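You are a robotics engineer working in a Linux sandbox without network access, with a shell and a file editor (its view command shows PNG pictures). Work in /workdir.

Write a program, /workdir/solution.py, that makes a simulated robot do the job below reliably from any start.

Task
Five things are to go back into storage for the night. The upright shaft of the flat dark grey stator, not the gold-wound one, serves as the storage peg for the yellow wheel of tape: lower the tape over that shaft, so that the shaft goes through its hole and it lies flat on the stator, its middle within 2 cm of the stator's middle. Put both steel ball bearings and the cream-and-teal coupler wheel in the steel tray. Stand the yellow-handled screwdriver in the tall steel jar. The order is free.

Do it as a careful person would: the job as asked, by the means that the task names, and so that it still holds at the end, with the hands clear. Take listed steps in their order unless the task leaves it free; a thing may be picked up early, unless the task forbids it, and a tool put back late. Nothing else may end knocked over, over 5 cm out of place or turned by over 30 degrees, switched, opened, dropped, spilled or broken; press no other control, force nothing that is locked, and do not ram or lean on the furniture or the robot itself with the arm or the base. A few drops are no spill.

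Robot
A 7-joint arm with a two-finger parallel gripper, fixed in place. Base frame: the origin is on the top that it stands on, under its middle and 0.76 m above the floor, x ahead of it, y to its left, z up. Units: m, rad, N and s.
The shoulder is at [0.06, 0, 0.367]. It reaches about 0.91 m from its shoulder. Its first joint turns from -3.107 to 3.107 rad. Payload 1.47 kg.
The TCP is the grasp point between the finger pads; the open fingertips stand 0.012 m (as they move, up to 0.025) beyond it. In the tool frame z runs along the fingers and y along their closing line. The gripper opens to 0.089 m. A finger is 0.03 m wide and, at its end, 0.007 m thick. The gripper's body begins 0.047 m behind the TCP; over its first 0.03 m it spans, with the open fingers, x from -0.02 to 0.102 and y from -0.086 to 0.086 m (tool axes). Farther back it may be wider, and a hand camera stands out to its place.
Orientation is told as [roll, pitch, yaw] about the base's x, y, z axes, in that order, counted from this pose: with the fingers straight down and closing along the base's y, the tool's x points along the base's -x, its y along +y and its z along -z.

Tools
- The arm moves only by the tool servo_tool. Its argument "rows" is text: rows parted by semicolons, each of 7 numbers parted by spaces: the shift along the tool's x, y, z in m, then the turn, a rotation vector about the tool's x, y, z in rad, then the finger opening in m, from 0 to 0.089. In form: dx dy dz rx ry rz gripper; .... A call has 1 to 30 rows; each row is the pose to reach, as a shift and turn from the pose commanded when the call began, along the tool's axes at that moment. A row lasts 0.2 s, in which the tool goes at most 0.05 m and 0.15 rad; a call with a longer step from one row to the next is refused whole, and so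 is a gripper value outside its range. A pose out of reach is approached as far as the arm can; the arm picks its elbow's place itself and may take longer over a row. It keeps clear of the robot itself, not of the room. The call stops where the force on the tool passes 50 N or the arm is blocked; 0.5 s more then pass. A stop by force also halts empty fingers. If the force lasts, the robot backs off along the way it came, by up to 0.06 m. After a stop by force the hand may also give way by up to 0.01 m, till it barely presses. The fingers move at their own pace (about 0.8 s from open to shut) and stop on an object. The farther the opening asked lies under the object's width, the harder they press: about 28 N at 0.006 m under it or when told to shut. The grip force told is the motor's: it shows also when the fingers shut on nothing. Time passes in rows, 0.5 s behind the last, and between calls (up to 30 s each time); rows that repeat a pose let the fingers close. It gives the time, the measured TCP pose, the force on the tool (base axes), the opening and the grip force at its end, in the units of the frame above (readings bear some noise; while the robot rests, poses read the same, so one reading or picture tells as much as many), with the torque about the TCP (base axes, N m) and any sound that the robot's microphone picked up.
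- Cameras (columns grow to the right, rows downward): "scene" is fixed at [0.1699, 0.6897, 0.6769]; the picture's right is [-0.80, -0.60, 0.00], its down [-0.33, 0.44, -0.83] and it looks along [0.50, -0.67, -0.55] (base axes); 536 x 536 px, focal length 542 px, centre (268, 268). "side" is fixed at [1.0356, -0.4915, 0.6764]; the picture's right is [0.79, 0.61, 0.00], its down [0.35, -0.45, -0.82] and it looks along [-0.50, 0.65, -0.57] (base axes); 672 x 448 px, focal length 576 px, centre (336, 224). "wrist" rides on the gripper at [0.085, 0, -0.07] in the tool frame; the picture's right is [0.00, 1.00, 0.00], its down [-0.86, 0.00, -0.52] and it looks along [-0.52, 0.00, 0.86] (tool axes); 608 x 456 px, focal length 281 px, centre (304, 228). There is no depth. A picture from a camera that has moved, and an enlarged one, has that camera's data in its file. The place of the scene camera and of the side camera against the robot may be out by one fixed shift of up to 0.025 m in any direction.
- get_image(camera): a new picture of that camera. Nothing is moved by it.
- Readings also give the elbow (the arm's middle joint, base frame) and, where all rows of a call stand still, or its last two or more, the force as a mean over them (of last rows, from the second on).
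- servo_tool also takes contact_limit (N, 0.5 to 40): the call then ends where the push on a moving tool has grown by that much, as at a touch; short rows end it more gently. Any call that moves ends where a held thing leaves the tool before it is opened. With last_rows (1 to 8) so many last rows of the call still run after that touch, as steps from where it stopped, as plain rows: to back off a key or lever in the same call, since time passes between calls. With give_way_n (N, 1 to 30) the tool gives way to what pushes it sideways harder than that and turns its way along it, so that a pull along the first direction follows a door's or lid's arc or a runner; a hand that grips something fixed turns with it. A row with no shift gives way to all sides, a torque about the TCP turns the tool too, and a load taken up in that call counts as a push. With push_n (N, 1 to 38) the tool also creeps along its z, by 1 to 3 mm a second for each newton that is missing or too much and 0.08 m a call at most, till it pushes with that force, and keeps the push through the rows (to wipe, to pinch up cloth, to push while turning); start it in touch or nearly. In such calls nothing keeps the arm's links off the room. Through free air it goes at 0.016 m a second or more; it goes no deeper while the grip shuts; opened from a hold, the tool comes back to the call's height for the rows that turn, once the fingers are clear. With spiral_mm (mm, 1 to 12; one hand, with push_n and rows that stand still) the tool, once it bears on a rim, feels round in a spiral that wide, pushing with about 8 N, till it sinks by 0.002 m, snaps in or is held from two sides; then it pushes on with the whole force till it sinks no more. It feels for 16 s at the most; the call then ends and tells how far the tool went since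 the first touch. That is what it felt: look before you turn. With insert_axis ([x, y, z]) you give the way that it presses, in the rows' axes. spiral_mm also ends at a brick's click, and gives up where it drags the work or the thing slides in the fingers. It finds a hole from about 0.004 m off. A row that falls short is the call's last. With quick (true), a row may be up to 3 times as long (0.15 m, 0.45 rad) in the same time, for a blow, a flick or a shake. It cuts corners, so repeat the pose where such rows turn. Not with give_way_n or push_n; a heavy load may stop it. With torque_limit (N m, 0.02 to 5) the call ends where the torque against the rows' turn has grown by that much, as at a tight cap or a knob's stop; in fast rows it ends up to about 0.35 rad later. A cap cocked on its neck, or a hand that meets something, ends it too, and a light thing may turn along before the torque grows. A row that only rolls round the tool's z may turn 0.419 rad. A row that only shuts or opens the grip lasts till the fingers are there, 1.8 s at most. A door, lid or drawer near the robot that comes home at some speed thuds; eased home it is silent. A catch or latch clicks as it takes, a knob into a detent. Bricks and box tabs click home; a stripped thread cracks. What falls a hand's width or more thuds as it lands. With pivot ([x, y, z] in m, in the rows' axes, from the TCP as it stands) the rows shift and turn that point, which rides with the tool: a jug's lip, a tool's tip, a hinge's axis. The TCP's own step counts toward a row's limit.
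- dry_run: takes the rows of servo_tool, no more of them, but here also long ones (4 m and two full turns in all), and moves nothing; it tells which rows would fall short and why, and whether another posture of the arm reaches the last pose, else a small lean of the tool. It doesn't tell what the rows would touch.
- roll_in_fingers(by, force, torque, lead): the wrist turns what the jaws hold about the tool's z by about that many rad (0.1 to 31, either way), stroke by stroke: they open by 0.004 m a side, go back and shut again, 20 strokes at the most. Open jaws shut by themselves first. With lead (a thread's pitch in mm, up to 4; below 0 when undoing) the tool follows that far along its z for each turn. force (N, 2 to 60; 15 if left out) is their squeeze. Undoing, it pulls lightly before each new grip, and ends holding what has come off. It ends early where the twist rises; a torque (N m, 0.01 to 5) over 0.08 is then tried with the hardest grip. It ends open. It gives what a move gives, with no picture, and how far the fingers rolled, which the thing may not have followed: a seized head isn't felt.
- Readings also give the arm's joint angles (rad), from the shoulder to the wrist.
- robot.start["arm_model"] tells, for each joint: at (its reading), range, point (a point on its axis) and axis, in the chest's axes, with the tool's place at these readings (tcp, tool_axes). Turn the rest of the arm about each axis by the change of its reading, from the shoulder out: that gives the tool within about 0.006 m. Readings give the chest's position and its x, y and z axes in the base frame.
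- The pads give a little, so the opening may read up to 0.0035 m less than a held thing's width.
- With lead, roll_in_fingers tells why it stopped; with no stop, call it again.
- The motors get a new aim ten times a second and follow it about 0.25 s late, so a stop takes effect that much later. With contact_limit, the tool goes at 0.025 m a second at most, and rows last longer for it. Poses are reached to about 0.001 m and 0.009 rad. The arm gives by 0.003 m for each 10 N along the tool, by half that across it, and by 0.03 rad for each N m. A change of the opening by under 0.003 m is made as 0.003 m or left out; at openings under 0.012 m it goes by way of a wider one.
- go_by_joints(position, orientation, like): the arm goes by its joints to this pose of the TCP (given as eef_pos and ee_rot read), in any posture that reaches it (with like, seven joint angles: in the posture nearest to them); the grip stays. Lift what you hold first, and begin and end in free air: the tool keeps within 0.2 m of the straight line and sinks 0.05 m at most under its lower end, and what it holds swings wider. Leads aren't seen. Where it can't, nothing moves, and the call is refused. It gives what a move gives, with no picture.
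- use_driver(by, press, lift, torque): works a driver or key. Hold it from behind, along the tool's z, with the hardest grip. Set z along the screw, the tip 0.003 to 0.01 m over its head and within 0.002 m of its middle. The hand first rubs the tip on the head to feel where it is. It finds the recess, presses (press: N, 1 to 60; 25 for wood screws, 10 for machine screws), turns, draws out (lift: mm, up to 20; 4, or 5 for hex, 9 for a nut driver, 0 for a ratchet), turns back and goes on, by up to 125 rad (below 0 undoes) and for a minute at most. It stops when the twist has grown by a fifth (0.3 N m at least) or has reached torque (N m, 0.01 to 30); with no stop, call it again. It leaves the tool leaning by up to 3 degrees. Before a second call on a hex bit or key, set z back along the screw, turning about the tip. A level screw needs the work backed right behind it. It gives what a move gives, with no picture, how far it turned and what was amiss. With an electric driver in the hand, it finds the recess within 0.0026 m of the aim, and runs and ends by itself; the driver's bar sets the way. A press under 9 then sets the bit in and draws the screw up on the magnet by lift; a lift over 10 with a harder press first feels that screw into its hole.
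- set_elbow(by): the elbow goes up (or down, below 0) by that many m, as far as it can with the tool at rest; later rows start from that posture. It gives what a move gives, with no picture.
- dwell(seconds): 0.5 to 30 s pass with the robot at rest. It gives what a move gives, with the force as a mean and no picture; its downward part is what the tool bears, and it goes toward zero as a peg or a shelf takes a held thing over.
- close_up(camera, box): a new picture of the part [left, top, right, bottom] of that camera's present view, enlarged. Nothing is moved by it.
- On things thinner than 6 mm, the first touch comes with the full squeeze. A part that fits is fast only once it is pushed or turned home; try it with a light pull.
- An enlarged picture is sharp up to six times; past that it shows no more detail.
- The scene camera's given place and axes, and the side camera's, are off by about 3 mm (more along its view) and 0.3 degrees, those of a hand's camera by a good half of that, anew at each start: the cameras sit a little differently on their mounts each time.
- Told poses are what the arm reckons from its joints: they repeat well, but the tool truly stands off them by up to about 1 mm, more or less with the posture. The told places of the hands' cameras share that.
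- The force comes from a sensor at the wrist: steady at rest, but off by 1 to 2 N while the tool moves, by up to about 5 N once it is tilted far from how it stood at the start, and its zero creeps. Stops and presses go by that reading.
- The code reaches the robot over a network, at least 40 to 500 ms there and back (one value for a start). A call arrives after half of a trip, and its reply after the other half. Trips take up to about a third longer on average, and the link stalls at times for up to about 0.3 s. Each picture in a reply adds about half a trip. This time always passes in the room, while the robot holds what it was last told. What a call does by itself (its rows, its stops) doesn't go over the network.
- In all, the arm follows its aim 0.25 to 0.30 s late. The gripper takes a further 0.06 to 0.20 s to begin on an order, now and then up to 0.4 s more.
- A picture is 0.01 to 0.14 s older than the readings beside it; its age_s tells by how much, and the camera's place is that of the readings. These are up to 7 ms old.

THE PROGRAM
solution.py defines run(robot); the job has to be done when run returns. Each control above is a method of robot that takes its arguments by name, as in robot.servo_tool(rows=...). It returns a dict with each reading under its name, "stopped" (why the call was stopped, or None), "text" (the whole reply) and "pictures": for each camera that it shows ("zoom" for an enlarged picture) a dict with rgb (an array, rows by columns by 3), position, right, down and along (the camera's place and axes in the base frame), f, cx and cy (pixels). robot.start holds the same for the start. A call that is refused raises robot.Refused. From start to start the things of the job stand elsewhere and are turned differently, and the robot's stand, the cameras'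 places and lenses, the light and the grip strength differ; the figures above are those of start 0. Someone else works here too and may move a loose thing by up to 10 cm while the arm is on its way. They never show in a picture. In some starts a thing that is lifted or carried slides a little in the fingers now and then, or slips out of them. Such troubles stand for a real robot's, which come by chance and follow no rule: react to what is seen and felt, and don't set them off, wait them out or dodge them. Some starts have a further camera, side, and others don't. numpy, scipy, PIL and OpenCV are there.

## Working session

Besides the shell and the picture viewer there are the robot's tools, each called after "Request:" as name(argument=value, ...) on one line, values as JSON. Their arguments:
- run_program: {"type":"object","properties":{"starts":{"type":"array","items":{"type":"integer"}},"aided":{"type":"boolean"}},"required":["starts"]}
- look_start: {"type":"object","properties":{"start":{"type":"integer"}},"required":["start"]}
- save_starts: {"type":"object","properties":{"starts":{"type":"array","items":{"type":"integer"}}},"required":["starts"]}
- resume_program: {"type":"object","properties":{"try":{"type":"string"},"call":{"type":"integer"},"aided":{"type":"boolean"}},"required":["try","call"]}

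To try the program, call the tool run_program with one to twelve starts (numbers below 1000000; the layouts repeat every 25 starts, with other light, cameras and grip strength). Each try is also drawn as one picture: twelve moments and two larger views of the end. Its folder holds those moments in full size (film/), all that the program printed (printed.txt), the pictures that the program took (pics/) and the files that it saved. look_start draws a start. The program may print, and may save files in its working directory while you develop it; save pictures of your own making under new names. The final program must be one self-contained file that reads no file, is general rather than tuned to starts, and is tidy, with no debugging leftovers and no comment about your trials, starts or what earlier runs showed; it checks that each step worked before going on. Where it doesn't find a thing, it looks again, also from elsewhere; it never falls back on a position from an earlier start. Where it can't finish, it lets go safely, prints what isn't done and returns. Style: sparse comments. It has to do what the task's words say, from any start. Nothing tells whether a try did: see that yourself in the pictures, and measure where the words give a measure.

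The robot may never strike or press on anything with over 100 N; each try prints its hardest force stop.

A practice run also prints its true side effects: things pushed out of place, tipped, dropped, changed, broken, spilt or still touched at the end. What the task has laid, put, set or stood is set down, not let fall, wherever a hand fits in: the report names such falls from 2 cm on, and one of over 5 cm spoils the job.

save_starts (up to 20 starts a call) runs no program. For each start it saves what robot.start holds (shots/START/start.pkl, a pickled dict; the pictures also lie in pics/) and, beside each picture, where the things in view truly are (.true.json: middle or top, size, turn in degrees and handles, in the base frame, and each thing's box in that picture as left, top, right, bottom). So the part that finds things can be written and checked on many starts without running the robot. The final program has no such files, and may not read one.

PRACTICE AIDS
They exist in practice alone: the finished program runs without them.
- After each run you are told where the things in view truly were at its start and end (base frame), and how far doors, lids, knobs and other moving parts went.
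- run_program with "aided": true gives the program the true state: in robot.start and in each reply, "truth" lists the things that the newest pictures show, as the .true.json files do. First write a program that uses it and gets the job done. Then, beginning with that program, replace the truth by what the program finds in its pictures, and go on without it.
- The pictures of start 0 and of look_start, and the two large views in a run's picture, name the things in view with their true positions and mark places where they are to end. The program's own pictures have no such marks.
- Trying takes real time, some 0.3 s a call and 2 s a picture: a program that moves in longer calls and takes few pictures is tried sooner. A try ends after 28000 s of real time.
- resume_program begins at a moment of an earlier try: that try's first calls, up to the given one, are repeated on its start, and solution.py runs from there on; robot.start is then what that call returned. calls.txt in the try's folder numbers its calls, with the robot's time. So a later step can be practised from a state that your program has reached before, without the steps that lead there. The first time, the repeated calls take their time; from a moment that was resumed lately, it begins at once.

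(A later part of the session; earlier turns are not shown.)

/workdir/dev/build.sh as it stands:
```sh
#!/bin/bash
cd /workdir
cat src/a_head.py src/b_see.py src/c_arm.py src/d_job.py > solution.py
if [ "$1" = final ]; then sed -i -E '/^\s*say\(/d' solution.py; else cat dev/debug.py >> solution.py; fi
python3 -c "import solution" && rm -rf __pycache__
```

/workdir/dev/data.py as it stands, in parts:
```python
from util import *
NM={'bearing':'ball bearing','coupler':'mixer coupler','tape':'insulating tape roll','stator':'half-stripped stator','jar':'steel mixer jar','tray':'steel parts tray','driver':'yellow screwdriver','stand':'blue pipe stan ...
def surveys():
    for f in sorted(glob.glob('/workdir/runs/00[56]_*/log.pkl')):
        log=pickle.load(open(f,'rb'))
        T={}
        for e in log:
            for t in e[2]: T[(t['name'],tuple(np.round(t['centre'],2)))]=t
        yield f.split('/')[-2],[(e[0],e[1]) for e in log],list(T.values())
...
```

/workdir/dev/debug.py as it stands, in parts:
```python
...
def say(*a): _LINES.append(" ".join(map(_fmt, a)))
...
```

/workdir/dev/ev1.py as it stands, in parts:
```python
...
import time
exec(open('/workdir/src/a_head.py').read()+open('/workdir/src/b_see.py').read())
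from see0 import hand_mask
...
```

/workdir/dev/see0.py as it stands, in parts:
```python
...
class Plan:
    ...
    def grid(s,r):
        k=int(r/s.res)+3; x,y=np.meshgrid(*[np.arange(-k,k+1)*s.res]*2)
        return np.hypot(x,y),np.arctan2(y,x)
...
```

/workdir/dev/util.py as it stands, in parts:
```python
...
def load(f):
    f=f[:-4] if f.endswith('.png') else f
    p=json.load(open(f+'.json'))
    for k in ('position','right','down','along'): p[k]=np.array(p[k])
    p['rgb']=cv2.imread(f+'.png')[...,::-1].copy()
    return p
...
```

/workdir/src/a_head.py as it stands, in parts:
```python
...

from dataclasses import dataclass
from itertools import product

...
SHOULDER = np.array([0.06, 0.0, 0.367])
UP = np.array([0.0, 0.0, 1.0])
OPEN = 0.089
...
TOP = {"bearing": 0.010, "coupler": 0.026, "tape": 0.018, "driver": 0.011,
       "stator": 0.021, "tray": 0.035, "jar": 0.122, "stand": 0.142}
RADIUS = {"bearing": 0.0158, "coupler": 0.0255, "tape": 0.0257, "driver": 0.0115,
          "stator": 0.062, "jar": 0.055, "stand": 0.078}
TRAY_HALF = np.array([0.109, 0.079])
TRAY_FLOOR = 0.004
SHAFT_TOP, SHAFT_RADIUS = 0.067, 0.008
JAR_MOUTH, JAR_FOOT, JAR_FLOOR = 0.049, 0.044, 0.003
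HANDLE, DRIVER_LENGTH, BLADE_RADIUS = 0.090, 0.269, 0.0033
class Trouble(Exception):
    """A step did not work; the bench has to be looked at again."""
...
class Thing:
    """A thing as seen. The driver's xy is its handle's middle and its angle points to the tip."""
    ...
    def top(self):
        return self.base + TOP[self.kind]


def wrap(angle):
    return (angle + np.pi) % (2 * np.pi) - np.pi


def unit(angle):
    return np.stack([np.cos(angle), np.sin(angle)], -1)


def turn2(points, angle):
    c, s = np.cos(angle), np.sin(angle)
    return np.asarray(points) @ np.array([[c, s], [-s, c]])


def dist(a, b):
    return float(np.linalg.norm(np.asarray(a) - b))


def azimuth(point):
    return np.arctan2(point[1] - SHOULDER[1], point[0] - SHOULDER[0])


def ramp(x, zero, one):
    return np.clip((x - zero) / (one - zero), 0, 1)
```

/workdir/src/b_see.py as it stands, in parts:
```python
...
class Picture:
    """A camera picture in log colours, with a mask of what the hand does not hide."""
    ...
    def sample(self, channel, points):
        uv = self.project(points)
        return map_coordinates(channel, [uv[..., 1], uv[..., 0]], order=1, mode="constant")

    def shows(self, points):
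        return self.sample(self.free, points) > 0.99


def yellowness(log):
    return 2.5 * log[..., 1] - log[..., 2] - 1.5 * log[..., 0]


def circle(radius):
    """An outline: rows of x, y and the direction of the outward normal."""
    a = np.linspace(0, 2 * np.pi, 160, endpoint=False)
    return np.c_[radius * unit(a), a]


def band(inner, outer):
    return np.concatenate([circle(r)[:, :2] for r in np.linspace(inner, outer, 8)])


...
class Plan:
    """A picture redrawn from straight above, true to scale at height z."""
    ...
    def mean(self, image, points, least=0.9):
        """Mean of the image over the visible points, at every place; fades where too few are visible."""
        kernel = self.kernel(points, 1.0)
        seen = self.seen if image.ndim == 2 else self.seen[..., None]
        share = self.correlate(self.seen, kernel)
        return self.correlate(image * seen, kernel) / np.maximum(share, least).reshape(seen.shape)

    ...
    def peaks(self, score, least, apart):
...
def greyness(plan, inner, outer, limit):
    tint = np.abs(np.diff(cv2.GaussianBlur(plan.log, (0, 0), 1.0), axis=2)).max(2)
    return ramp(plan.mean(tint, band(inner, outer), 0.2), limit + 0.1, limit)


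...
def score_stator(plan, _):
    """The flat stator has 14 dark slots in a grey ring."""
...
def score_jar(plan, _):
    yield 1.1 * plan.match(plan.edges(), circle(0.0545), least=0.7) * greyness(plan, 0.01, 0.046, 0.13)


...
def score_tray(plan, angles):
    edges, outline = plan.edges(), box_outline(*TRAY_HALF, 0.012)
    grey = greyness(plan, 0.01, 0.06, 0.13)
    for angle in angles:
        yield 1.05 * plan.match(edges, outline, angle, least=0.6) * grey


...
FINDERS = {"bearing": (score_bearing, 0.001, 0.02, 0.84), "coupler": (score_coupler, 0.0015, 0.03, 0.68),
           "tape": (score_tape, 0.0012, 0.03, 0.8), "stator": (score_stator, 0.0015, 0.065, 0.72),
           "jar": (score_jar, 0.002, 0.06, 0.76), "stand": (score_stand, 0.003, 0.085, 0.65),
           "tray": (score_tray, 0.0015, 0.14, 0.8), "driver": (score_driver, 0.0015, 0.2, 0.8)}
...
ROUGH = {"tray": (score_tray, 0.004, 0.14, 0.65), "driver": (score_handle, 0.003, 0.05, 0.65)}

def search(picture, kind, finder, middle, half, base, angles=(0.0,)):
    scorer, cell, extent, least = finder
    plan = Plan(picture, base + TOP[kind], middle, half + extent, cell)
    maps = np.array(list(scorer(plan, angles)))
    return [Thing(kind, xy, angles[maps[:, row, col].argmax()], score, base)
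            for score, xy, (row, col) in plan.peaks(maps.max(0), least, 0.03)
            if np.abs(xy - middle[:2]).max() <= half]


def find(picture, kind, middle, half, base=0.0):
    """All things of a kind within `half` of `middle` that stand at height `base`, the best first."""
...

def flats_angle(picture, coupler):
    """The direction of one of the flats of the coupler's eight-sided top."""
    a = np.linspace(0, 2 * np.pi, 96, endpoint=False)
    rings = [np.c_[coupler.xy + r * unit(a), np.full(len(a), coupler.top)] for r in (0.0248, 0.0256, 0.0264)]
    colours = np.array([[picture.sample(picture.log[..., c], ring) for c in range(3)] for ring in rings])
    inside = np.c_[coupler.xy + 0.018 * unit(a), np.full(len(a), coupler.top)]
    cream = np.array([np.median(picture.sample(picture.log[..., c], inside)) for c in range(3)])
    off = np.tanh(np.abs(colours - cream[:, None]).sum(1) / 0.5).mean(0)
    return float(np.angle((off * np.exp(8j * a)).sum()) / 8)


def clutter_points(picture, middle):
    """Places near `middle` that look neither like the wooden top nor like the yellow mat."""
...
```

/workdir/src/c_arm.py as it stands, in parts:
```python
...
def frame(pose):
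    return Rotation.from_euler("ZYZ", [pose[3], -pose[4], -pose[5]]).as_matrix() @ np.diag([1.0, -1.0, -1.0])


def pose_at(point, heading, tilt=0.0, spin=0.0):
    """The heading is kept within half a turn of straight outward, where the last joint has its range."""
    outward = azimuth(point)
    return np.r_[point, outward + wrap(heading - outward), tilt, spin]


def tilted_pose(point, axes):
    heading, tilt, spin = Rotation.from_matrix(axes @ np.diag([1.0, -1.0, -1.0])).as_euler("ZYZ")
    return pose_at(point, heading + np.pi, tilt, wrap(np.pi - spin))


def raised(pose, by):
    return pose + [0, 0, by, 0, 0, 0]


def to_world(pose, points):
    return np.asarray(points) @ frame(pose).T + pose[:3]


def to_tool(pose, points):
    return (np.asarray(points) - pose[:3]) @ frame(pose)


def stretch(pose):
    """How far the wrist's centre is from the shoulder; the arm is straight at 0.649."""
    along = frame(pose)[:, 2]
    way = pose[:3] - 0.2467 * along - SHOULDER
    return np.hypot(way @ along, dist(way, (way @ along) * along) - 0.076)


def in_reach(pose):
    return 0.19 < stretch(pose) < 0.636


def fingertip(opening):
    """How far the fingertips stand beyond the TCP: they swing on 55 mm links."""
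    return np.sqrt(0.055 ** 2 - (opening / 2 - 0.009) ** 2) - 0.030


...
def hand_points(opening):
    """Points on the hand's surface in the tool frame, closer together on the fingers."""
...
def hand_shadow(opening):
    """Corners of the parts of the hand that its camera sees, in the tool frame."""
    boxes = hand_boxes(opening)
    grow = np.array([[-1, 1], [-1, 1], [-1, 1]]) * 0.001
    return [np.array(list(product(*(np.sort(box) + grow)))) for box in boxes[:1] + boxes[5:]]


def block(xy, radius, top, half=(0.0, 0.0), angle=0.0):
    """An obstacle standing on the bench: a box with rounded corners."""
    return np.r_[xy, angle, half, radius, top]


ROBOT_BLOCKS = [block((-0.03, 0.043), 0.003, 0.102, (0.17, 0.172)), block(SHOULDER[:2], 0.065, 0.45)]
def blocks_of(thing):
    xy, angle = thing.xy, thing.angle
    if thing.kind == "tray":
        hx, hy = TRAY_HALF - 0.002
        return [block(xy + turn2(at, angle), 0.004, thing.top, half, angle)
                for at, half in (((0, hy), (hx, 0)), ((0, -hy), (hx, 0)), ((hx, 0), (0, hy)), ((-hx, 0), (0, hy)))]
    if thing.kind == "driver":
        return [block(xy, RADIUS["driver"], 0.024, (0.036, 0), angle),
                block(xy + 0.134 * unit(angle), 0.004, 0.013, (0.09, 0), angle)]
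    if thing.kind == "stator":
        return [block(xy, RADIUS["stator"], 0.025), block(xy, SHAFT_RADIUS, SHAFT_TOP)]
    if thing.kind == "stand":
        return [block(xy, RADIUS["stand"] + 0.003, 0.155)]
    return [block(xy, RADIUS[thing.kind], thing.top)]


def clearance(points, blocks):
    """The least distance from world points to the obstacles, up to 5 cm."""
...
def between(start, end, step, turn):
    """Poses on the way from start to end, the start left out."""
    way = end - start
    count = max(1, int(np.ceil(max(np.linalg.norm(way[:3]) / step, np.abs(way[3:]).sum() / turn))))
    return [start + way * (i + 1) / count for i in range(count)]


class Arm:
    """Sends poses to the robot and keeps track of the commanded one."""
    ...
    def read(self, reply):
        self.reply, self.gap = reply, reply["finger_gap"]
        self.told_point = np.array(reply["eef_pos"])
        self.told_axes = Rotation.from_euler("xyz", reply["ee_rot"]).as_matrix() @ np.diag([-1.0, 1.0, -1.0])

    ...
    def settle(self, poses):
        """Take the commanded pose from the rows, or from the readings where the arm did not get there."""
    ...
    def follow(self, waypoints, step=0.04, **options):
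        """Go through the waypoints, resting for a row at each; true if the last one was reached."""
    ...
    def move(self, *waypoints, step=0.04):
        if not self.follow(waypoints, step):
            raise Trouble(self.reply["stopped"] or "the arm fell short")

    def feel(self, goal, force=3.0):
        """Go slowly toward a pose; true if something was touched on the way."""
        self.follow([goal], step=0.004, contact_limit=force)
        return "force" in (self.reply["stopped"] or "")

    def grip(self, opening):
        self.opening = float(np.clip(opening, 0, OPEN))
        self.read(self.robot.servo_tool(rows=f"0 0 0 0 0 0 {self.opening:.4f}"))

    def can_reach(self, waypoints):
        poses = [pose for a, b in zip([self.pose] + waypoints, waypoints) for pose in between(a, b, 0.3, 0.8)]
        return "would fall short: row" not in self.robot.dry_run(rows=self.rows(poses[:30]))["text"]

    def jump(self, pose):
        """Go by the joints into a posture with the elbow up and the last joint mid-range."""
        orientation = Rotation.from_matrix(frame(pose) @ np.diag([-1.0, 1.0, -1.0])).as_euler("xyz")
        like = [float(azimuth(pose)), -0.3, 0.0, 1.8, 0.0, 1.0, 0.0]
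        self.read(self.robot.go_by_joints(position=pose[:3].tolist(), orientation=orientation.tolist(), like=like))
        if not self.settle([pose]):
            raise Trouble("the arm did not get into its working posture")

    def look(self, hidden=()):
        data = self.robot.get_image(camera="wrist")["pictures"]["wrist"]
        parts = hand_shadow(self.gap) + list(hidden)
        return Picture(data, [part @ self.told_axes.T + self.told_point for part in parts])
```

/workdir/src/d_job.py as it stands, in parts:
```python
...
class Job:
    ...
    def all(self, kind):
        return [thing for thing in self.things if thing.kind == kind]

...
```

```bash
cd /workdir; cat dev/data.py dev/ev1.py; cat > dev/lg.py <<'E'
import sys,glob,pickle,cv2,numpy as np,importlib.util
sys.path.insert(0,'/workdir')
ns={}
exec(''.join(open('/workdir/src/'+f).read() for f in ('a_head.py','b_see.py','c_arm.py')),ns)
globals().update(ns)
NM={'bearing':'ball bearing','coupler':'mixer coupler','tape':'insulating tape roll','driver':'yellow screwdriver','stator':'half-stripped stator','tray':'steel parts tray','jar':'steel mixer jar','stand':'rotor shell'}
def axes_of(st): return Rotation.from_euler('xyz',st['ee_rot']).as_matrix()@np.diag([-1.,1,-1])
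def entries(pat,cam='wrist'):
    for d in sorted(glob.glob('/workdir/runs/'+pat)):
        try: L=pickle.load(open(d+'/log.pkl','rb'))
        except Exception: continue
        for e in L:
            if e['cam']==cam and e.get('truth') is not None:
                e['run']=d.split('/')[-1].replace('start',''); yield e
def pic_of(e,hidden=()):
    p=dict(e['pic']); p['rgb']=cv2.imdecode(p['rgb'],1); st=e['state']; A=axes_of(st)
    return Picture(p,[h@A.T+st['eef_pos'] for h in hand_shadow(st['finger_gap'])+list(hidden)] if e['cam']=='wrist' else ())
def truths(e,kind): return [t for t in e['truth'] if t['name']==NM[kind]]
E
cat > dev/t1.py <<'E'
from lg import *
ims=[]
for e in entries('00[78]*'):
    if e['n'] in (33,4) and e['run'] in ('008_1','008_3','007_0','008_2'):
        P=pic_of(e); t=truths(e,'stator')
        if not t: continue
        c=np.array(t[0]['centre'][:2]); out=[]
        for z in (0.017,0.021,0.025):
            plan=Plan(P,z,c,0.075,0.0015)
            s=next(score_stator(plan,0)); n=s.shape[0]//2
            g=greyness(plan,0.048,0.057,0.3)[n,n],greyness(plan,0.012,0.028,0.3)[n,n]
            out.append((z,round(float(s[n-5:n+5,n-5:n+5].max()),2),np.round(g,2).tolist()))
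        print(e['run'],e['n'],out)
        plan=Plan(P,0.021,c,0.075,0.0005); im=np.clip((np.exp(plan.log)-12)*1.5,0,255).astype(np.uint8)[...,::-1].copy()
        for r in (0.048,0.057): cv2.circle(im,(150,150),int(r/0.0005),(0,255,0))
        ims.append(im[:300,:300])
cv2.imwrite('/workdir/v/a.png',np.vstack([np.hstack(ims[0::2]),np.hstack(ims[1::2])]))
E
cd dev; python3 t1.py
```

```text
from util import *
NM={'bearing':'ball bearing','coupler':'mixer coupler','tape':'insulating tape roll','stator':'half-stripped stator','jar':'steel mixer jar','tray':'steel parts tray','driver':'yellow screwdriver','stand':'blue pipe stand'}
def surveys():
    for f in sorted(glob.glob('/workdir/runs/00[56]_*/log.pkl')):
        log=pickle.load(open(f,'rb'))
        T={}
        for e in log:
            for t in e[2]: T[(t['name'],tuple(np.round(t['centre'],2)))]=t
        yield f.split('/')[-2],[(e[0],e[1]) for e in log],list(T.values())
def shots():
    for s in range(40):
        st=pickle.load(open(f'/workdir/shots/{s}/start.pkl','rb')); T={}
        for f in glob.glob(f'/workdir/shots/{s}/pics/*.true.json'):
            for t in json.load(open(f))['things']: T[(t['name'],tuple(t['centre']))]=t
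        yield str(s),list(st['pictures'].items()),list(T.values())
def where(T,k): return [np.array(t['centre']) for t in T if t['name']==NM[k]]
from data import *
import time
exec(open('/workdir/src/a_head.py').read()+open('/workdir/src/b_see.py').read())
from see0 import hand_mask
mode=sys.argv[1]
for kind in sys.argv[2:]:
    pos=[];neg=[];miss=[];t0=time.time();n=0;nf=[]
    f=list(FINDERS[kind]); thr=f[3]; f[3]=thr-0.12; FINDERS[kind]=tuple(f)
    for name,pics,T in (surveys() if mode=='s' else shots()):
        got=0
        for i,(c,p) in enumerate(pics):
            if mode=='s' and (c!='wrist' or i<3): continue
            if mode!='s' and c!='scene': continue
            P=Picture(p); P.free=(hand_mask(p)>0).astype(np.float32); n+=1
            R=find(P,kind,p['position'] if mode=='s' else np.array([0.5,-0.1]),0.45 if mode=='s' else 0.6)
            W=where(T,kind)
            if kind=='driver':
                t=[t for t in T if t['name']==NM[kind]][0]; ang=np.radians(t['yaw']+90); W=[np.r_[W[0][:2]-0.0895*unit(ang),0]]
            if kind=='tray': ang=np.radians([t for t in T if t['name']==NM[kind]][0]['yaw']+90)
            for r in R:
                e=min(dist(r.xy,w[:2]) for w in W)
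                da=wrap((r.angle-ang)*(2 if kind=='tray' else 1))/(2 if kind=='tray' else 1) if kind in('tray','driver') else 0
                if e<(0.02 if mode=='s' else 0.06): pos.append((r.score,e*1000,abs(np.degrees(da)))); got+=r.score>thr
                else: neg.append((round(r.score,2),name,i,np.round(r.xy,2).tolist()))
        nf.append(got)
    pos=np.array(pos)
    print(kind,'thr',thr,'found per start',''.join(map(str,nf)),'time %.2f'%((time.time()-t0)/n))
    print('   score/err/ang pct',np.round(np.percentile(pos,[0,10,50,100],axis=0).T,2).tolist())
    print('   neg',sorted(neg,reverse=True)[:4])
007_0 4 [(0.017, 0.98, [1.0, 1.0]), (0.021, 1.0, [1.0, 1.0]), (0.025, 1.0, [1.0, 1.0])]
007_0 33 [(0.017, 0.79, [1.0, 1.0]), (0.021, 0.8, [1.0, 1.0]), (0.025, 0.79, [1.0, 1.0])]
008_1 4 [(0.017, 0.94, [1.0, 1.0]), (0.021, 0.95, [1.0, 1.0]), (0.025, 0.96, [1.0, 1.0])]
008_1 33 [(0.017, 0.7, [1.0, 1.0]), (0.021, 0.72, [1.0, 1.0]), (0.025, 0.76, [1.0, 1.0])]
008_2 4 [(0.017, 0.98, [1.0, 1.0]), (0.021, 1.0, [1.0, 1.0]), (0.025, 1.01, [1.0, 1.0])]
008_2 33 [(0.017, 0.74, [1.0, 1.0]), (0.021, 0.8, [1.0, 1.0]), (0.025, 0.82, [1.0, 1.0])]
008_3 4 [(0.017, 0.95, [1.0, 1.0]), (0.021, 0.97, [1.0, 1.0]), (0.025, 0.98, [1.0, 1.0])]
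008_3 33 [(0.017, 0.56, [0.6399999856948853, 1.0]), (0.021, 0.5, [0.5099999904632568, 1.0]), (0.025, 0.44, [0.38999998569488525, 1.0])]
```

View /workdir/v/a.png

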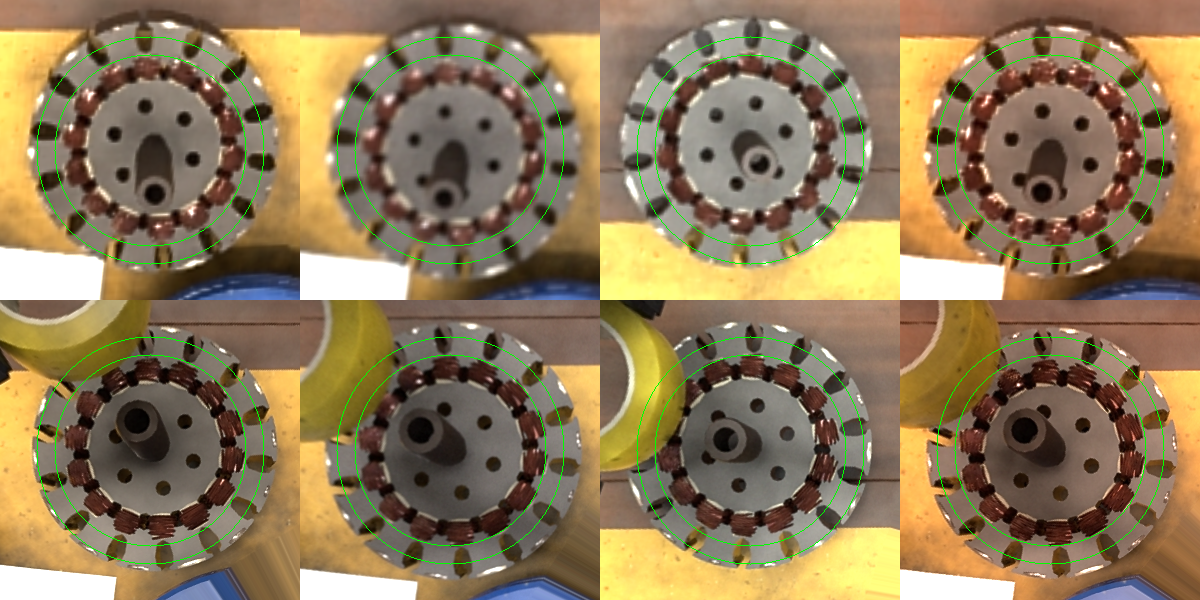

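```bash
cd /workdir/dev; cat >> lg.py <<'E'
def old_surveys():
    for f in sorted(glob.glob('/workdir/runs/00[56]_*/log.pkl')):
        log=pickle.load(open(f,'rb'))
        T={}
        for e in log:
            for t in e[2]: T[(t['name'],tuple(np.round(t['centre'],2)))]=t
        for i,e in enumerate(log):
            if e[0]=='wrist' and i>=3:
                p=dict(e[1]); A=np.array([p['right'],p['down'],p['along']]).T@np.array([[0,1,0],[-0.857,0,-0.515],[-0.515,0,0.857]])
                tcp=np.array(p['position'])-A@[0.085,0,-0.07]
                ee=Rotation.from_matrix(A@np.diag([-1.,1,-1])).as_euler('xyz'); p['rgb']=cv2.imencode('.png',np.asarray(p['rgb']))[1]
                yield dict(run=f.split('/')[-2].replace('start',''),n=i,cam='wrist',pic=p,truth=list(T.values()),state=dict(eef_pos=tcp,ee_rot=ee,finger_gap=0.089))
E
cat > t2.py <<'E'
from lg import *
import itertools,collections
R=collections.defaultdict(lambda:collections.defaultdict(list))
for e in itertools.chain(old_surveys(),entries('00[78]*')):
    if e['state']['eef_pos'][2]<0.3 or e['n']>10: continue
    P=pic_of(e); h=np.median(P.log[440:454,200:400].reshape(-1,3),0); R[e['run']]['house'].append([h[0]-h[1],h[1]-h[2],h[1]])
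    for k,(a,b) in dict(tray=(0.01,0.06),jar=(0.01,0.046),bearing=(0.0085,0.013),coupler=(0.012,0.021),tape=(0.0205,0.024),stator=(0.012,0.028)).items():
        for t in truths(e,k):
            pts=np.c_[band(a,b)+t['centre'][:2],np.full(1280,TOP[k])]
            if P.shows(pts).all():
                c=[P.sample(P.log[...,i],pts).mean() for i in range(3)]; R[e['run']][k].append([c[0]-c[1],c[1]-c[2],c[1]])
ks=['house','tray','jar','bearing','coupler','tape','stator']
M={k:np.array([np.mean(R[r][k],0) if R[r][k] else [np.nan]*3 for r in R]) for k in ks}
print(len(R))
for k in ks:
    d=M[k]-M['house']
    print(k,'raw',np.nanmin(M[k],0).round(2),np.nanmax(M[k],0).round(2),'sd',np.nanstd(M[k],0).round(3),'| rel',np.nanmin(d,0).round(2),np.nanmax(d,0).round(2),'sd',np.nanstd(d,0).round(3))
E
python3 t2.py
```

```text
21
house raw [-0.03 -0.02  4.29] [0.19 0.15 5.38] sd [0.069 0.048 0.318] | rel [0. 0. 0.] [0. 0. 0.] sd [0. 0. 0.]
tray raw [-0.03  0.01  4.84] [0.12 0.1  5.55] sd [0.034 0.025 0.145] | rel [-0.2  -0.08 -0.37] [-0.    0.05  0.69] sd [0.066 0.046 0.32 ]
jar raw [-0.01  0.01  4.68] [0.15 0.1  5.35] sd [0.032 0.021 0.143] | rel [-0.17 -0.1  -0.33] [0.02 0.03 0.76] sd [0.065 0.046 0.283]
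bearing raw [-0.02  0.01  5.17] [0.09 0.08 5.56] sd [0.023 0.019 0.103] | rel [-0.18 -0.1   0.09] [0.   0.04 1.19] sd [0.063 0.044 0.295]
coupler raw [-0.04  0.    5.26] [0.13 0.2  5.58] sd [0.035 0.036 0.086] | rel [-0.19 -0.01  0.06] [0.   0.15 1.  ] sd [0.064 0.051 0.284]
tape raw [0.03 0.35 5.05] [0.21 0.54 5.43] sd [0.035 0.051 0.09 ] | rel [-0.11  0.24 -0.17] [0.09 0.53 0.9 ] sd [0.065 0.068 0.281]
stator raw [0.02 0.04 4.15] [0.22 0.15 4.8 ] sd [0.039 0.026 0.156] | rel [-0.11 -0.04 -1.02] [ 0.08  0.09 -0.07] sd [0.064 0.047 0.243]
```

```bash
cd /workdir; python3 - <<'E'
import re
def sub(f,a,b,n=1):
    s=open(f).read(); assert a in s,(f,a); open(f,'w').write(s.replace(a,b) if n==0 else s.replace(a,b,n))
A,B,C='src/a_head.py','src/b_see.py','src/c_arm.py'
sub(A,'"stator": 0.021','"stator": 0.025')
sub(A,'from dataclasses import dataclass\n','from collections import Counter\nfrom dataclasses import dataclass\n')
sub(A,'''        return self.base + TOP[self.kind]
''','''        return self.base + TOP[self.kind]

    @property
    def standing(self):
        return self.kind == "driver" and self.base > TOP["jar"]
''')
sub(A,'''def turn2(''','''def normed(vector):
    return vector / np.linalg.norm(vector, axis=-1, keepdims=True)


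def turn2(''')
sub(B,'greyness(plan, 0.01, 0.046, 0.13)','greyness(plan, 0.01, 0.046, 0.18)')
sub(B,'greyness(plan, 0.01, 0.06, 0.13)','greyness(plan, 0.01, 0.06, 0.16)')
sub(B,'''def search(picture, kind, finder, middle, half, base, angles=(0.0,)):
    scorer, cell, extent, least = finder
''','''def search(picture, kind, finder, middle, half, base, angles=(0.0,), ease=1.0):
    scorer, cell, extent, least = finder
''')
sub(B,'plan.peaks(maps.max(0), least, 0.03)','plan.peaks(maps.max(0), ease * least, 0.03)')
sub(B,'''def flats_angle(''','''def find_in_place(picture, thing):
    """A thing where it is expected; less proof is asked for there."""
    angles = thing.angle + (np.linspace(-0.06, 0.06, 9) if thing.kind in ROUGH else np.zeros(1))
    return search(picture, thing.kind, FINDERS[thing.kind], thing.xy, 0.012, thing.base, angles, ease=0.85)[:1]


def find_standing(pictures, jar):
    """The driver in the jar: a yellow bar over the rim, at the same place in two pictures."""
    angles, backs = (grid.reshape(-1, 1) for grid in np.meshgrid(np.arange(0, 2 * np.pi, 0.04), np.arange(0, 0.045, 0.007)))
    toward = np.c_[unit(angles[:, 0]), np.zeros(len(angles))]
    tips = np.r_[jar.xy, JAR_FLOOR] - backs * toward
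    ways = normed(np.r_[jar.xy, jar.top] + (JAR_MOUTH - BLADE_RADIUS) * toward - tips)
    spines = tips + np.linspace(DRIVER_LENGTH - HANDLE + 0.015, DRIVER_LENGTH - 0.01, 7)[:, None, None] * ways
    votes = []
    for picture in pictures:
        yellow, side = yellowness(picture.log), 0.021 * normed(np.cross(ways, spines - picture.position))
        beside = np.maximum(picture.sample(yellow, spines + side), picture.sample(yellow, spines - side))
        votes.append((ramp(picture.sample(yellow, spines) - beside, 0.1, 0.3) * picture.shows(spines)).mean(0))
    score = np.sort(votes, axis=0)[-2:].sum(0) / 2
    best = score.argmax()
    middle = spines[3, best]
    return [Thing("driver", middle[:2], angles[best, 0] + np.pi, score[best], middle[2])] if score[best] > 0.75 else []


def flats_angle(''')
sub(C,'''    if thing.kind == "driver":
        return [block(xy, RADIUS''','''    if thing.standing:
        return [block(xy, 0.025, thing.base + 0.05, (0.05, 0), angle)]
    if thing.kind == "driver":
        return [block(xy, RADIUS''')
sub(C,'''block(xy, RADIUS["stator"], 0.025)''','''block(xy, RADIUS["stator"], thing.top)''')
sub(C,'''        self.read(self.robot.go_by_joints(position=pose[:3].tolist(), orientation=orientation.tolist(), like=like))
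        if not self.settle([pose]):
            raise Trouble("the arm did not get into its working posture")
''','''        try:
            self.read(self.robot.go_by_joints(position=pose[:3].tolist(), orientation=orientation.tolist(), like=like))
        except self.robot.Refused:
            return False
        return self.settle([pose])

    def twisted(self):
        joints = self.reply["joint angles"]
        return abs(joints[2]) > 1.4 or abs(joints[4]) > 1.8
''')
E
cat > src/d_job.py <<'E'

# ---------------------------------------------------------------- the job

COUNT = {"stator": 1, "tray": 1, "jar": 1, "stand": 1, "coupler": 1, "tape": 1, "bearing": 2, "driver": 1}
HOME = {"coupler": "tray", "tape": "stator", "bearing": "tray", "driver": "jar"}
NAMES = {"coupler": "the coupler", "tape": "the tape", "bearing": "a ball bearing", "driver": "the screwdriver"}
WIDTH = {"coupler": 0.049, "tape": 0.0515, "bearing": 0.0315, "driver": 0.022}
# How high above a thing's foot the fingertips stay.
TIP_HEIGHT = {"coupler": 0.009, "tape": 0.006, "bearing": 0.002, "driver": 0.002}
# Places to look from: swing from the middle of the work, distance out, height and tilt.
STATIONS = ((0.0, 0.74, 0.34, 0.7), (0.0, 0.58, 0.34, 0.55), (0.0, 0.42, 0.36, 0.3), (-0.12, 0.68, 0.36, 0.9),
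            (0.25, 0.66, 0.36, 0.6), (0.35, 0.42, 0.34, 0.2), (-0.3, 0.4, 0.3, 0.15), (-0.25, 0.62, 0.28, 0.45))
SWINGS = np.arange(-2.7, 2.71, 0.1)
SLANT = 0.4
MOST_SETBACKS = 6


@dataclass
class Load:
    """A thing in the fingers: its foot (the driver's tip) and the way up from there, in the tool frame."""
    kind: str
    foot: np.ndarray
    axis: np.ndarray
    taken_at: np.ndarray

    def ring(self, radius, height):
        across = np.array([0.0, 1.0, 0.0])
        ring = radius * unit(np.arange(16) * np.pi / 8) @ [across, np.cross(across, self.axis)]
        return self.foot + height * self.axis + ring

    def parts(self):
        """Points round each convex part."""
        if self.kind != "driver":
            return [np.r_[self.ring(RADIUS[self.kind], 0), self.ring(RADIUS[self.kind], TOP[self.kind])]]
        neck = DRIVER_LENGTH - HANDLE
        return [np.concatenate([self.ring(radius, height)[::2] for height in np.linspace(low, high, 9)])
                for radius, low, high in ((BLADE_RADIUS, 0, neck), (RADIUS["driver"], neck, DRIVER_LENGTH))]


def strongest(sightings):
    """The best sightings, as many of each kind as there are."""
    things = []
    for thing in sorted(sightings, key=lambda sighting: -sighting.score):
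        same = [other for other in things if other.kind == thing.kind]
        if len(same) < COUNT[thing.kind] and all(dist(thing.xy, other.xy) > 0.025 for other in same):
            things.append(thing)
    return things


def first(things, kind):
    return next((thing for thing in things if thing.kind == kind), None)


def lacking(things):
    return [kind for kind, count in COUNT.items() if sum(thing.kind == kind for thing in things) < count]


def in_tray(thing, tray):
    return tray is not None and bool(np.all(np.abs(turn2(thing.xy - tray.xy, -tray.angle)) < TRAY_HALF - 0.012))


def sight(picture, kind, things):
    """Every thing of a kind in a picture, be it on the bench, in the tray or on the stator."""
    found = [thing for thing in find(picture, kind, picture.position, 0.42) if dist(thing.xy, SHOULDER[:2]) < 1.0]
    stator = first(things, "stator")
    if HOME.get(kind) == "tray":
        for thing in found:
            thing.base = TRAY_FLOOR * in_tray(thing, first(things, "tray"))
    elif kind == "tape" and stator:
        found = ([thing for thing in found if dist(thing.xy, stator.xy) > 0.08]
                 + [thing for thing in find(picture, kind, stator.xy, 0.07, stator.top) if dist(thing.xy, stator.xy) < 0.07])
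    return found


class Job:
    def __init__(self, robot):
        self.robot, self.arm = robot, Arm(robot)
        self.things, self.load, self.direction = [], None, 0.0
        self.setbacks, self.dice = Counter(), np.random.default_rng(0)

    # ------------------------------------------------------------ what is where

    def one(self, kind):
        return first(self.things, kind)

    def blocks(self, without=None):
        return ROBOT_BLOCKS + [b for thing in self.things if thing is not without for b in blocks_of(thing)]

    def stored(self, thing):
        home = self.one(HOME[thing.kind])
        if thing.kind == "tape":
            return home is not None and thing.base > 0 and dist(thing.xy, home.xy) < 0.018
        return thing.standing if thing.kind == "driver" else in_tray(thing, home)

    def undone(self):
        done = Counter(thing.kind for thing in self.things if thing.kind in HOME and self.stored(thing))
        return [kind for kind in HOME for _ in range(COUNT[kind] - done[kind])]

    def look(self):
        return self.arm.look(self.load.parts() if self.load else ())

    def station(self, swing, out, height, tilt):
        heading = self.direction + swing
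        return pose_at(np.r_[SHOULDER[:2] + out * unit(heading), height], heading, tilt)

    def unfold(self):
        """Find where the work lies from the fixed cameras and bring the hand over it."""
        pictures = [Picture(data) for name, data in self.robot.start["pictures"].items() if name != "wrist"]
        seen = [thing for picture in pictures for kind in ("coupler", "tape", "stator")
                for thing in find(picture, kind, np.array([0.4, 0.0]), 0.75)[:1]]
        if seen:
            self.direction = float(np.median([azimuth(thing.xy) for thing in seen])) - 0.1
        self.arm.move(np.r_[SHOULDER[:2] + 0.35 * unit(azimuth(self.arm.pose)), 0.43, self.arm.pose[3:]])
        self.arm.jump(self.station(*STATIONS[2]))

    def survey(self):
        """Look from one station after another until everything has been seen."""
        self.arm.opening = OPEN
        pictures, unsearched, seen = [], [], []
        for station in STATIONS:
            self.travel(self.station(*station))
            picture = self.look()
            pictures.append(picture)
            unsearched.append(picture)
            seen += [t for thing in self.things if not thing.standing for t in find_in_place(picture, thing)]
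            if len(pictures) >= 3:
                for kind in lacking(strongest(seen)):
                    seen += [thing for view in unsearched for thing in sight(view, kind, strongest(seen))]
                unsearched = []
                if first(seen, "jar") and not first(seen, "driver"):
                    seen += find_standing(pictures, first(strongest(seen), "jar"))
            if not lacking(strongest(seen)):
                break
        found = strongest(seen)
        self.things = found + [thing for thing in self.things if thing.kind not in HOME and not first(found, thing.kind)]
        say("survey", len(pictures), self.things)
        if self.arm.twisted():
            self.arm.jump(self.arm.pose)

    def see_again(self, thing, picture):
        """Correct a thing's place from a picture; gives how far it had moved, or None if it isn't seen."""
        others = [other for other in self.things if other.kind == thing.kind and other is not thing]
        found = find_in_place(picture, thing) or [t for t in find(picture, thing.kind, thing.xy, 0.13, thing.base)
                                                  if all(dist(t.xy, other.xy) > 0.015 for other in others)]
        say("see", thing, found)
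        if not found:
            return None
        moved = dist(thing.xy, found[0].xy)
        thing.xy, thing.angle = found[0].xy, found[0].angle
        return moved

    # ------------------------------------------------------------ moving about

    def ranked(self, options, kind):
        """Options by their cost; after a setback the order is shaken, so that another one is tried."""
        shake = 0.4 * self.setbacks[kind]
        return [option[1:] for option in sorted(options, key=lambda option: option[0] + shake * self.dice.random())]

    def route(self, start, goal, without=None):
        """The lowest way to a pose that clears everything: straight, or else up, across and down."""
        body = np.concatenate([hand_points(max(self.arm.gap, self.arm.opening))] + (self.load.parts() if self.load else []))
        blocks = self.blocks(without)
        for height in [None] + list(max(start[2], goal[2]) + np.arange(0, 0.3, 0.01)):
            ends = [start, goal] if height is None else [raised(pose, height - pose[2]) for pose in (start, goal)]
            sweep = (to_world(pose, body) for pose in [ends[0]] + between(*ends, 0.015, 0.1))
            if all(points[:, 2].min() > 0.038 and clearance(points, blocks) > 0.009 for points in sweep):
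                return [b for a, b in zip([start] + ends, ends + [goal]) if dist(a, b) > 1e-6] or [goal]
        raise Trouble("no free way for the hand")

    def travel(self, goal, without=None):
        self.arm.move(*self.route(self.arm.pose, goal, without), step=0.03 if self.load else 0.04)
        self.check_grip()

    # ------------------------------------------------------------ picking up

    def grasp_pose(self, thing, heading, tilt):
        height = thing.base + TIP_HEIGHT[thing.kind] + 0.015 * abs(np.sin(tilt))
        pose = pose_at(np.r_[thing.xy, height], heading, tilt)
        pose[:2] += max(thing.top - 0.003 - height, 0) * np.tan(tilt) * unit(heading)
        pose[:3] -= fingertip(WIDTH[thing.kind] - 0.002) * frame(pose)[:, 2]
        return pose

    def grasp_ways(self, thing, flats):
        """Headings and tilts for the hand, each with its cost. The driver is held with the fingers slanted to its tip."""
        if thing.kind == "driver":
            return [(3 * (SLANT - slant) + 2.5 * (way > 0), thing.angle + np.pi * (way < 0), way * slant)
                    for way in (-1, 1) for slant in np.linspace(SLANT, 0, 5)]
        headings = azimuth(thing.xy) + SWINGS if flats is None else flats + np.arange(8) * np.pi / 4
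        return [(3 * abs(tilt), heading, tilt) for heading in headings for tilt in (0, 0.12, -0.12, 0.24, -0.24, 0.36)]

    def plan_grasp(self, thing, picture=None):
        """The pose and the opening that leave the most room round the hand."""
        kind, outward, blocks = thing.kind, azimuth(thing.xy), self.blocks(thing)
        flats = flats_angle(picture, thing) if picture and kind == "coupler" else None
        clutter = clutter_points(picture, thing.xy) - thing.xy if picture else np.zeros((0, 2))
        clutter = clutter[np.linalg.norm(clutter, axis=1) > RADIUS[kind] + 0.004]
        options = []
        for spare in (0.02, 0.012):
            opening = WIDTH[kind] + spare
            points = hand_points(opening)
            for cost, heading, tilt in self.grasp_ways(thing, flats):
                pose = self.grasp_pose(thing, heading, tilt)
                if abs(pose[3] - outward) > 2.75 or not (in_reach(pose) and in_reach(raised(pose, 0.09))):
                    continue
                room = clearance(to_world(pose, points), blocks)
                along, across = np.abs(turn2(clutter, -heading)).T
                under = np.sum((along < 0.018) & (across < opening / 2 + 0.012))
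                cost += (3 * ramp(room, 0.018, 0.0) + min(under / 30, 1.5) + 0.25 * abs(pose[3] - outward)
                         + 0.3 * abs(pose[3] - self.arm.pose[3]) * bool(picture) + 0.6 * (spare < 0.02)
                         + 0.5 * ramp(stretch(pose), 0.62, 0.636))
                if room > 0.002:
                    options.append((cost, pose, opening))
        if not options:
            raise Trouble("there is no room to grip it")
        return self.ranked(options, kind)[0]

    def approach(self, thing):
        """Hover over a thing, following it if it has been moved; gives the picture from there."""
        for _ in range(4):
            view = raised(self.plan_grasp(thing)[0], 0.1)
            view[4] = max(view[4], 0.0)
            self.travel(view)
            picture = self.look()
            moved = self.see_again(thing, picture)
            if moved is None:
                break
            if moved < 0.02:
                return picture
        raise Trouble("it is not where it was")

    def pick(self, thing):
        arm, kind = self.arm, thing.kind
        pose, arm.opening = self.plan_grasp(thing, self.approach(thing))
        say("grasp", pose, arm.opening)
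        self.travel(raised(pose, max(TOP[kind], TOP["tray"] - thing.base) + 0.008), thing)
        if arm.feel(pose) and arm.pose[2] > pose[2] + 0.003:
            raise Trouble("the fingers met something on their way down")
        arm.grip(WIDTH[kind] - 0.012)
        foot, axis = np.r_[thing.xy, thing.base], UP
        if kind == "driver":
            foot = np.r_[thing.xy + (DRIVER_LENGTH - HANDLE / 2) * unit(thing.angle), BLADE_RADIUS]
            axis = normed(np.r_[thing.xy, thing.top] - foot)
        self.load = Load(kind, to_tool(arm.pose, foot) * [1, 0, 1], normed(axis @ frame(arm.pose) * [1, 0, 1]), arm.pose)
        self.things.remove(thing)
        self.check_grip()
        say("load", self.load.foot, self.load.axis, bool(self.look()))
        arm.move(raised(arm.pose, 0.046 - thing.base), step=0.03)
        self.check_grip()

    def holding(self):
        return self.load is not None and -0.007 < self.arm.gap - WIDTH[self.load.kind] < 0.005

    def check_grip(self):
        if self.load and not self.holding():
            raise Trouble("it is not in the fingers")

    # ------------------------------------------------------------ setting down

    def holding_pose(self, foot, heading, lean=0.0):
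        """The pose that puts the load's foot on a point, with the load level or leaning a little."""
        pose = pose_at(foot, heading, np.arctan2(self.load.axis[0], -self.load.axis[2]) + lean)
        pose[:3] -= frame(pose) @ self.load.foot
        return pose

    def set_down(self, pose, early, force=3.0):
        """Lower the load till it is felt to rest, at most `early` above the pose."""
        touched = self.arm.feel(raised(pose, -0.012), force)
        say("touch", touched, self.arm.pose[2] - pose[2])
        self.check_grip()
        if not touched or self.arm.pose[2] > pose[2] + early:
            raise Trouble("it did not come to rest where it should")

    def release(self, thing, spare=0.014):
        self.arm.grip(WIDTH[self.load.kind] + spare)
        self.load = None
        self.things.append(thing)

    def plan_tray_spot(self):
        tray, kind = self.one("tray"), self.load.kind
        radius, others = RADIUS[kind], [thing for thing in self.things if thing.kind in HOME]
        options = []
        for local in product(*(np.linspace(-1, 1, n) * (half - radius - 0.014) for n, half in zip((11, 7), TRAY_HALF))):
            xy = tray.xy + turn2(local, tray.angle)
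            apart = min([dist(xy, thing.xy) - radius - RADIUS[thing.kind] for thing in others] + [1.0])
            wall = np.min(TRAY_HALF - np.abs(local)) - radius
            cost = ramp(apart, 0.03, 0.0) + ramp(wall, 0.028, 0.01) + 2 * dist(xy, SHOULDER[:2])
            options += [(cost + 3 * abs(lean) + 0.2 * abs(heading - self.arm.pose[3]), xy, heading, lean)
                        for heading in azimuth(xy) + SWINGS[::3] for lean in (0, 0.1, -0.1, 0.2, -0.2, 0.3, 0.4)
                        if apart > 0.008]
        points, blocks = hand_points(WIDTH[kind] + 0.014), self.blocks()
        for xy, heading, lean in self.ranked(options, kind):
            pose = self.holding_pose(np.r_[xy, TRAY_FLOOR + radius * abs(np.sin(lean))], heading, lean)
            if in_reach(pose) and in_reach(raised(pose, 0.1)) and clearance(to_world(pose, points), blocks) > 0.008:
                return pose, xy
        raise Trouble("there is no free spot in the tray")

    def put_in_tray(self):
        for _ in range(3):
            pose, xy = self.plan_tray_spot()
            say("spot", pose)
            self.travel(raised(pose, TOP["tray"] + 0.007))
            if (self.see_again(self.one("tray"), self.look()) or 0) < 0.012:
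                break
        self.set_down(pose, 0.016)
        self.release(Thing(self.load.kind, xy, base=TRAY_FLOOR))
        self.arm.move(raised(self.arm.pose, 0.06))

    def plan_over_shaft(self):
        stator = self.one("stator")
        points, blocks = hand_points(WIDTH["tape"] + 0.014), self.blocks(stator)
        options = []
        for swing in SWINGS:
            pose = self.holding_pose(np.r_[stator.xy, stator.top], azimuth(stator.xy) + swing)
            room = clearance(to_world(pose, points), blocks)
            if room > 0.004 and in_reach(pose) and in_reach(raised(pose, 0.1)):
                options.append((3 * ramp(room, 0.02, 0.0) + 0.3 * abs(pose[3] - self.arm.pose[3]) + 0.2 * abs(swing), pose))
        if not options:
            raise Trouble("there is no room over the stator")
        return self.ranked(options, "tape")[0][0]

    def put_on_shaft(self):
        arm, stator = self.arm, self.one("stator")
        over = SHAFT_TOP + 0.01 - stator.top
        for _ in range(3):
            pose = self.plan_over_shaft()
            self.travel(raised(pose, over) - np.r_[0.035 * unit(pose[3]), np.zeros(4)])
            moved = self.see_again(stator, self.look())
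            if moved is None:
                raise Trouble("the stator is not where it was")
            if moved < 0.015:
                break
        pose = self.holding_pose(np.r_[stator.xy, stator.top], pose[3])
        arm.move(raised(pose, over))
        self.set_down(pose, 0.01, force=2.5)
        self.release(Thing("tape", stator.xy, base=stator.top))
        arm.move(raised(arm.pose, 0.07))

    def driver_pose(self, tip, side, toward, lean):
        """The pose that holds the driver with its tip on a point, leaning toward a direction."""
        up = np.r_[np.sin(lean) * unit(toward), np.cos(lean)]
        ahead = np.r_[unit(toward + side * np.pi / 2), 0]
        across = np.array([0.0, np.sign(self.load.axis[0]), 0.0])
        held = np.array([self.load.axis, across, np.cross(self.load.axis, across)])
        axes = np.array([up, np.cross(ahead, up), ahead]).T @ held
        return tilted_pose(tip - axes @ self.load.foot, axes)

    def plan_jar(self):
        """The way over the jar, and the poses with the tip on its floor and with the driver leaning on its rim."""
        jar, blocks = self.one("jar"), self.blocks()
        points, outward = hand_points(WIDTH["driver"] + 0.03), azimuth(jar.xy)
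        resting = np.arctan2(JAR_FOOT + JAR_MOUTH - 0.014, jar.top - JAR_FLOOR)
        steps = ((0.0, jar.top + 0.02, 0.35), (0.02, JAR_FLOOR, 0.35), (JAR_FOOT - 0.006, JAR_FLOOR + 0.002, resting))
        options = []
        for side, swing in product((1, -1), np.arange(-0.3, 1.3, 0.1)):
            toward = outward - side * (np.pi / 2 + swing)
            poses = [self.driver_pose(np.r_[jar.xy - back * unit(toward), z], side, toward, lean) for back, z, lean in steps]
            room = min(clearance(to_world(pose, points), blocks) for pose in poses)
            far = max(map(stretch, poses))
            if room > 0.006 and far < 0.636:
                options.append((2 * ramp(room, 0.03, 0.0) + abs(poses[1][3] - azimuth(poses[1]))
                                + ramp(far, 0.61, 0.636) + 0.4 * (side < 0), *poses))
        for entry, floor, rest in self.ranked(options, "driver")[:12]:
            way = self.route(self.arm.pose, entry)
            if self.arm.can_reach(way + [floor, rest]):
                return way, floor, rest
        raise Trouble("the jar is out of reach")

    def put_in_jar(self):
        arm, jar = self.arm, self.one("jar")
        for back, height in ((0.15, 0.25), (0.2, 0.31), (0.15, 0.33)):
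            self.travel(pose_at(np.r_[jar.xy - back * unit(azimuth(jar.xy)), height], azimuth(jar.xy), 0.6))
            if self.see_again(jar, self.look()) is not None:
                break
        else:
            raise Trouble("the jar is not where it was")
        way, floor, rest = self.plan_jar()
        say("jar poses", way, floor, rest)
        arm.move(*way, step=0.03)
        self.check_grip()
        say("entry", bool(self.look()))
        if arm.feel(floor + 0.2 * (way[-1] - floor)):
            raise Trouble("its tip met something on the way into the jar")
        self.set_down(floor, 0.022)
        arm.move(raised(arm.pose, 0.002), raised(rest, arm.pose[2] - floor[2]), step=0.012)
        handle = to_world(arm.pose, self.load.foot + (DRIVER_LENGTH - HANDLE / 2) * self.load.axis)
        self.release(Thing("driver", handle[:2], np.arctan2(*(jar.xy - handle[:2])[::-1]), base=handle[2]), spare=0.03)
        arm.move(arm.pose - np.r_[0.08 * frame(arm.pose)[:, 2], np.zeros(3)], step=0.02)

    def let_go(self):
        """Lay what is still held back where it was taken from, and lift the hand clear."""
        arm = self.arm
        if self.holding():
            try:
                self.travel(raised(self.load.taken_at, 0.046))
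            except Trouble:
                pass
        if self.holding():
            arm.feel(raised(arm.pose, self.load.taken_at[2] - 0.012 - arm.pose[2]))
        if self.load:
            arm.grip(WIDTH[self.load.kind] + 0.014)
        self.load = None
        arm.follow([raised(arm.pose, max(0.0, 0.12 - arm.pose[2]))])

    # ------------------------------------------------------------ all of it

    def next_thing(self):
        waiting = [thing for kind in HOME for thing in self.things
                   if thing.kind == kind and self.one(HOME[kind]) and not self.stored(thing)
                   and self.setbacks[kind] < MOST_SETBACKS]
        return min(waiting, key=lambda thing: self.setbacks[thing.kind] // 2 + self.dice.random() * (thing.kind == "none"), default=None)

    def work(self):
        put = {"tray": self.put_in_tray, "stator": self.put_on_shaft, "jar": self.put_in_jar}
        self.unfold()
        self.survey()
        while thing := self.next_thing():
            before = self.undone().count(thing.kind)
            try:
                self.pick(thing)
                put[HOME[thing.kind]]()
            except Trouble as trouble:
                say("TROUBLE", thing.kind, trouble, bool(self.look()))
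                self.let_go()
            self.survey()
            self.setbacks[thing.kind] += self.undone().count(thing.kind) >= before


def run(robot):
    job = Job(robot)
    try:
        job.work()
    except (Trouble, robot.Refused) as trouble:
        print(f"Stopped early: {trouble}")
        job.let_go()
    for kind in job.undone():
        print(f"Not done: {NAMES[kind]} was not seen at its place at the {HOME[kind]}.")
E
sed -i 's/ + self.dice.random() \* (thing.kind == "none")//' src/d_job.py; dev/build.sh
```

```text
(no output)
```

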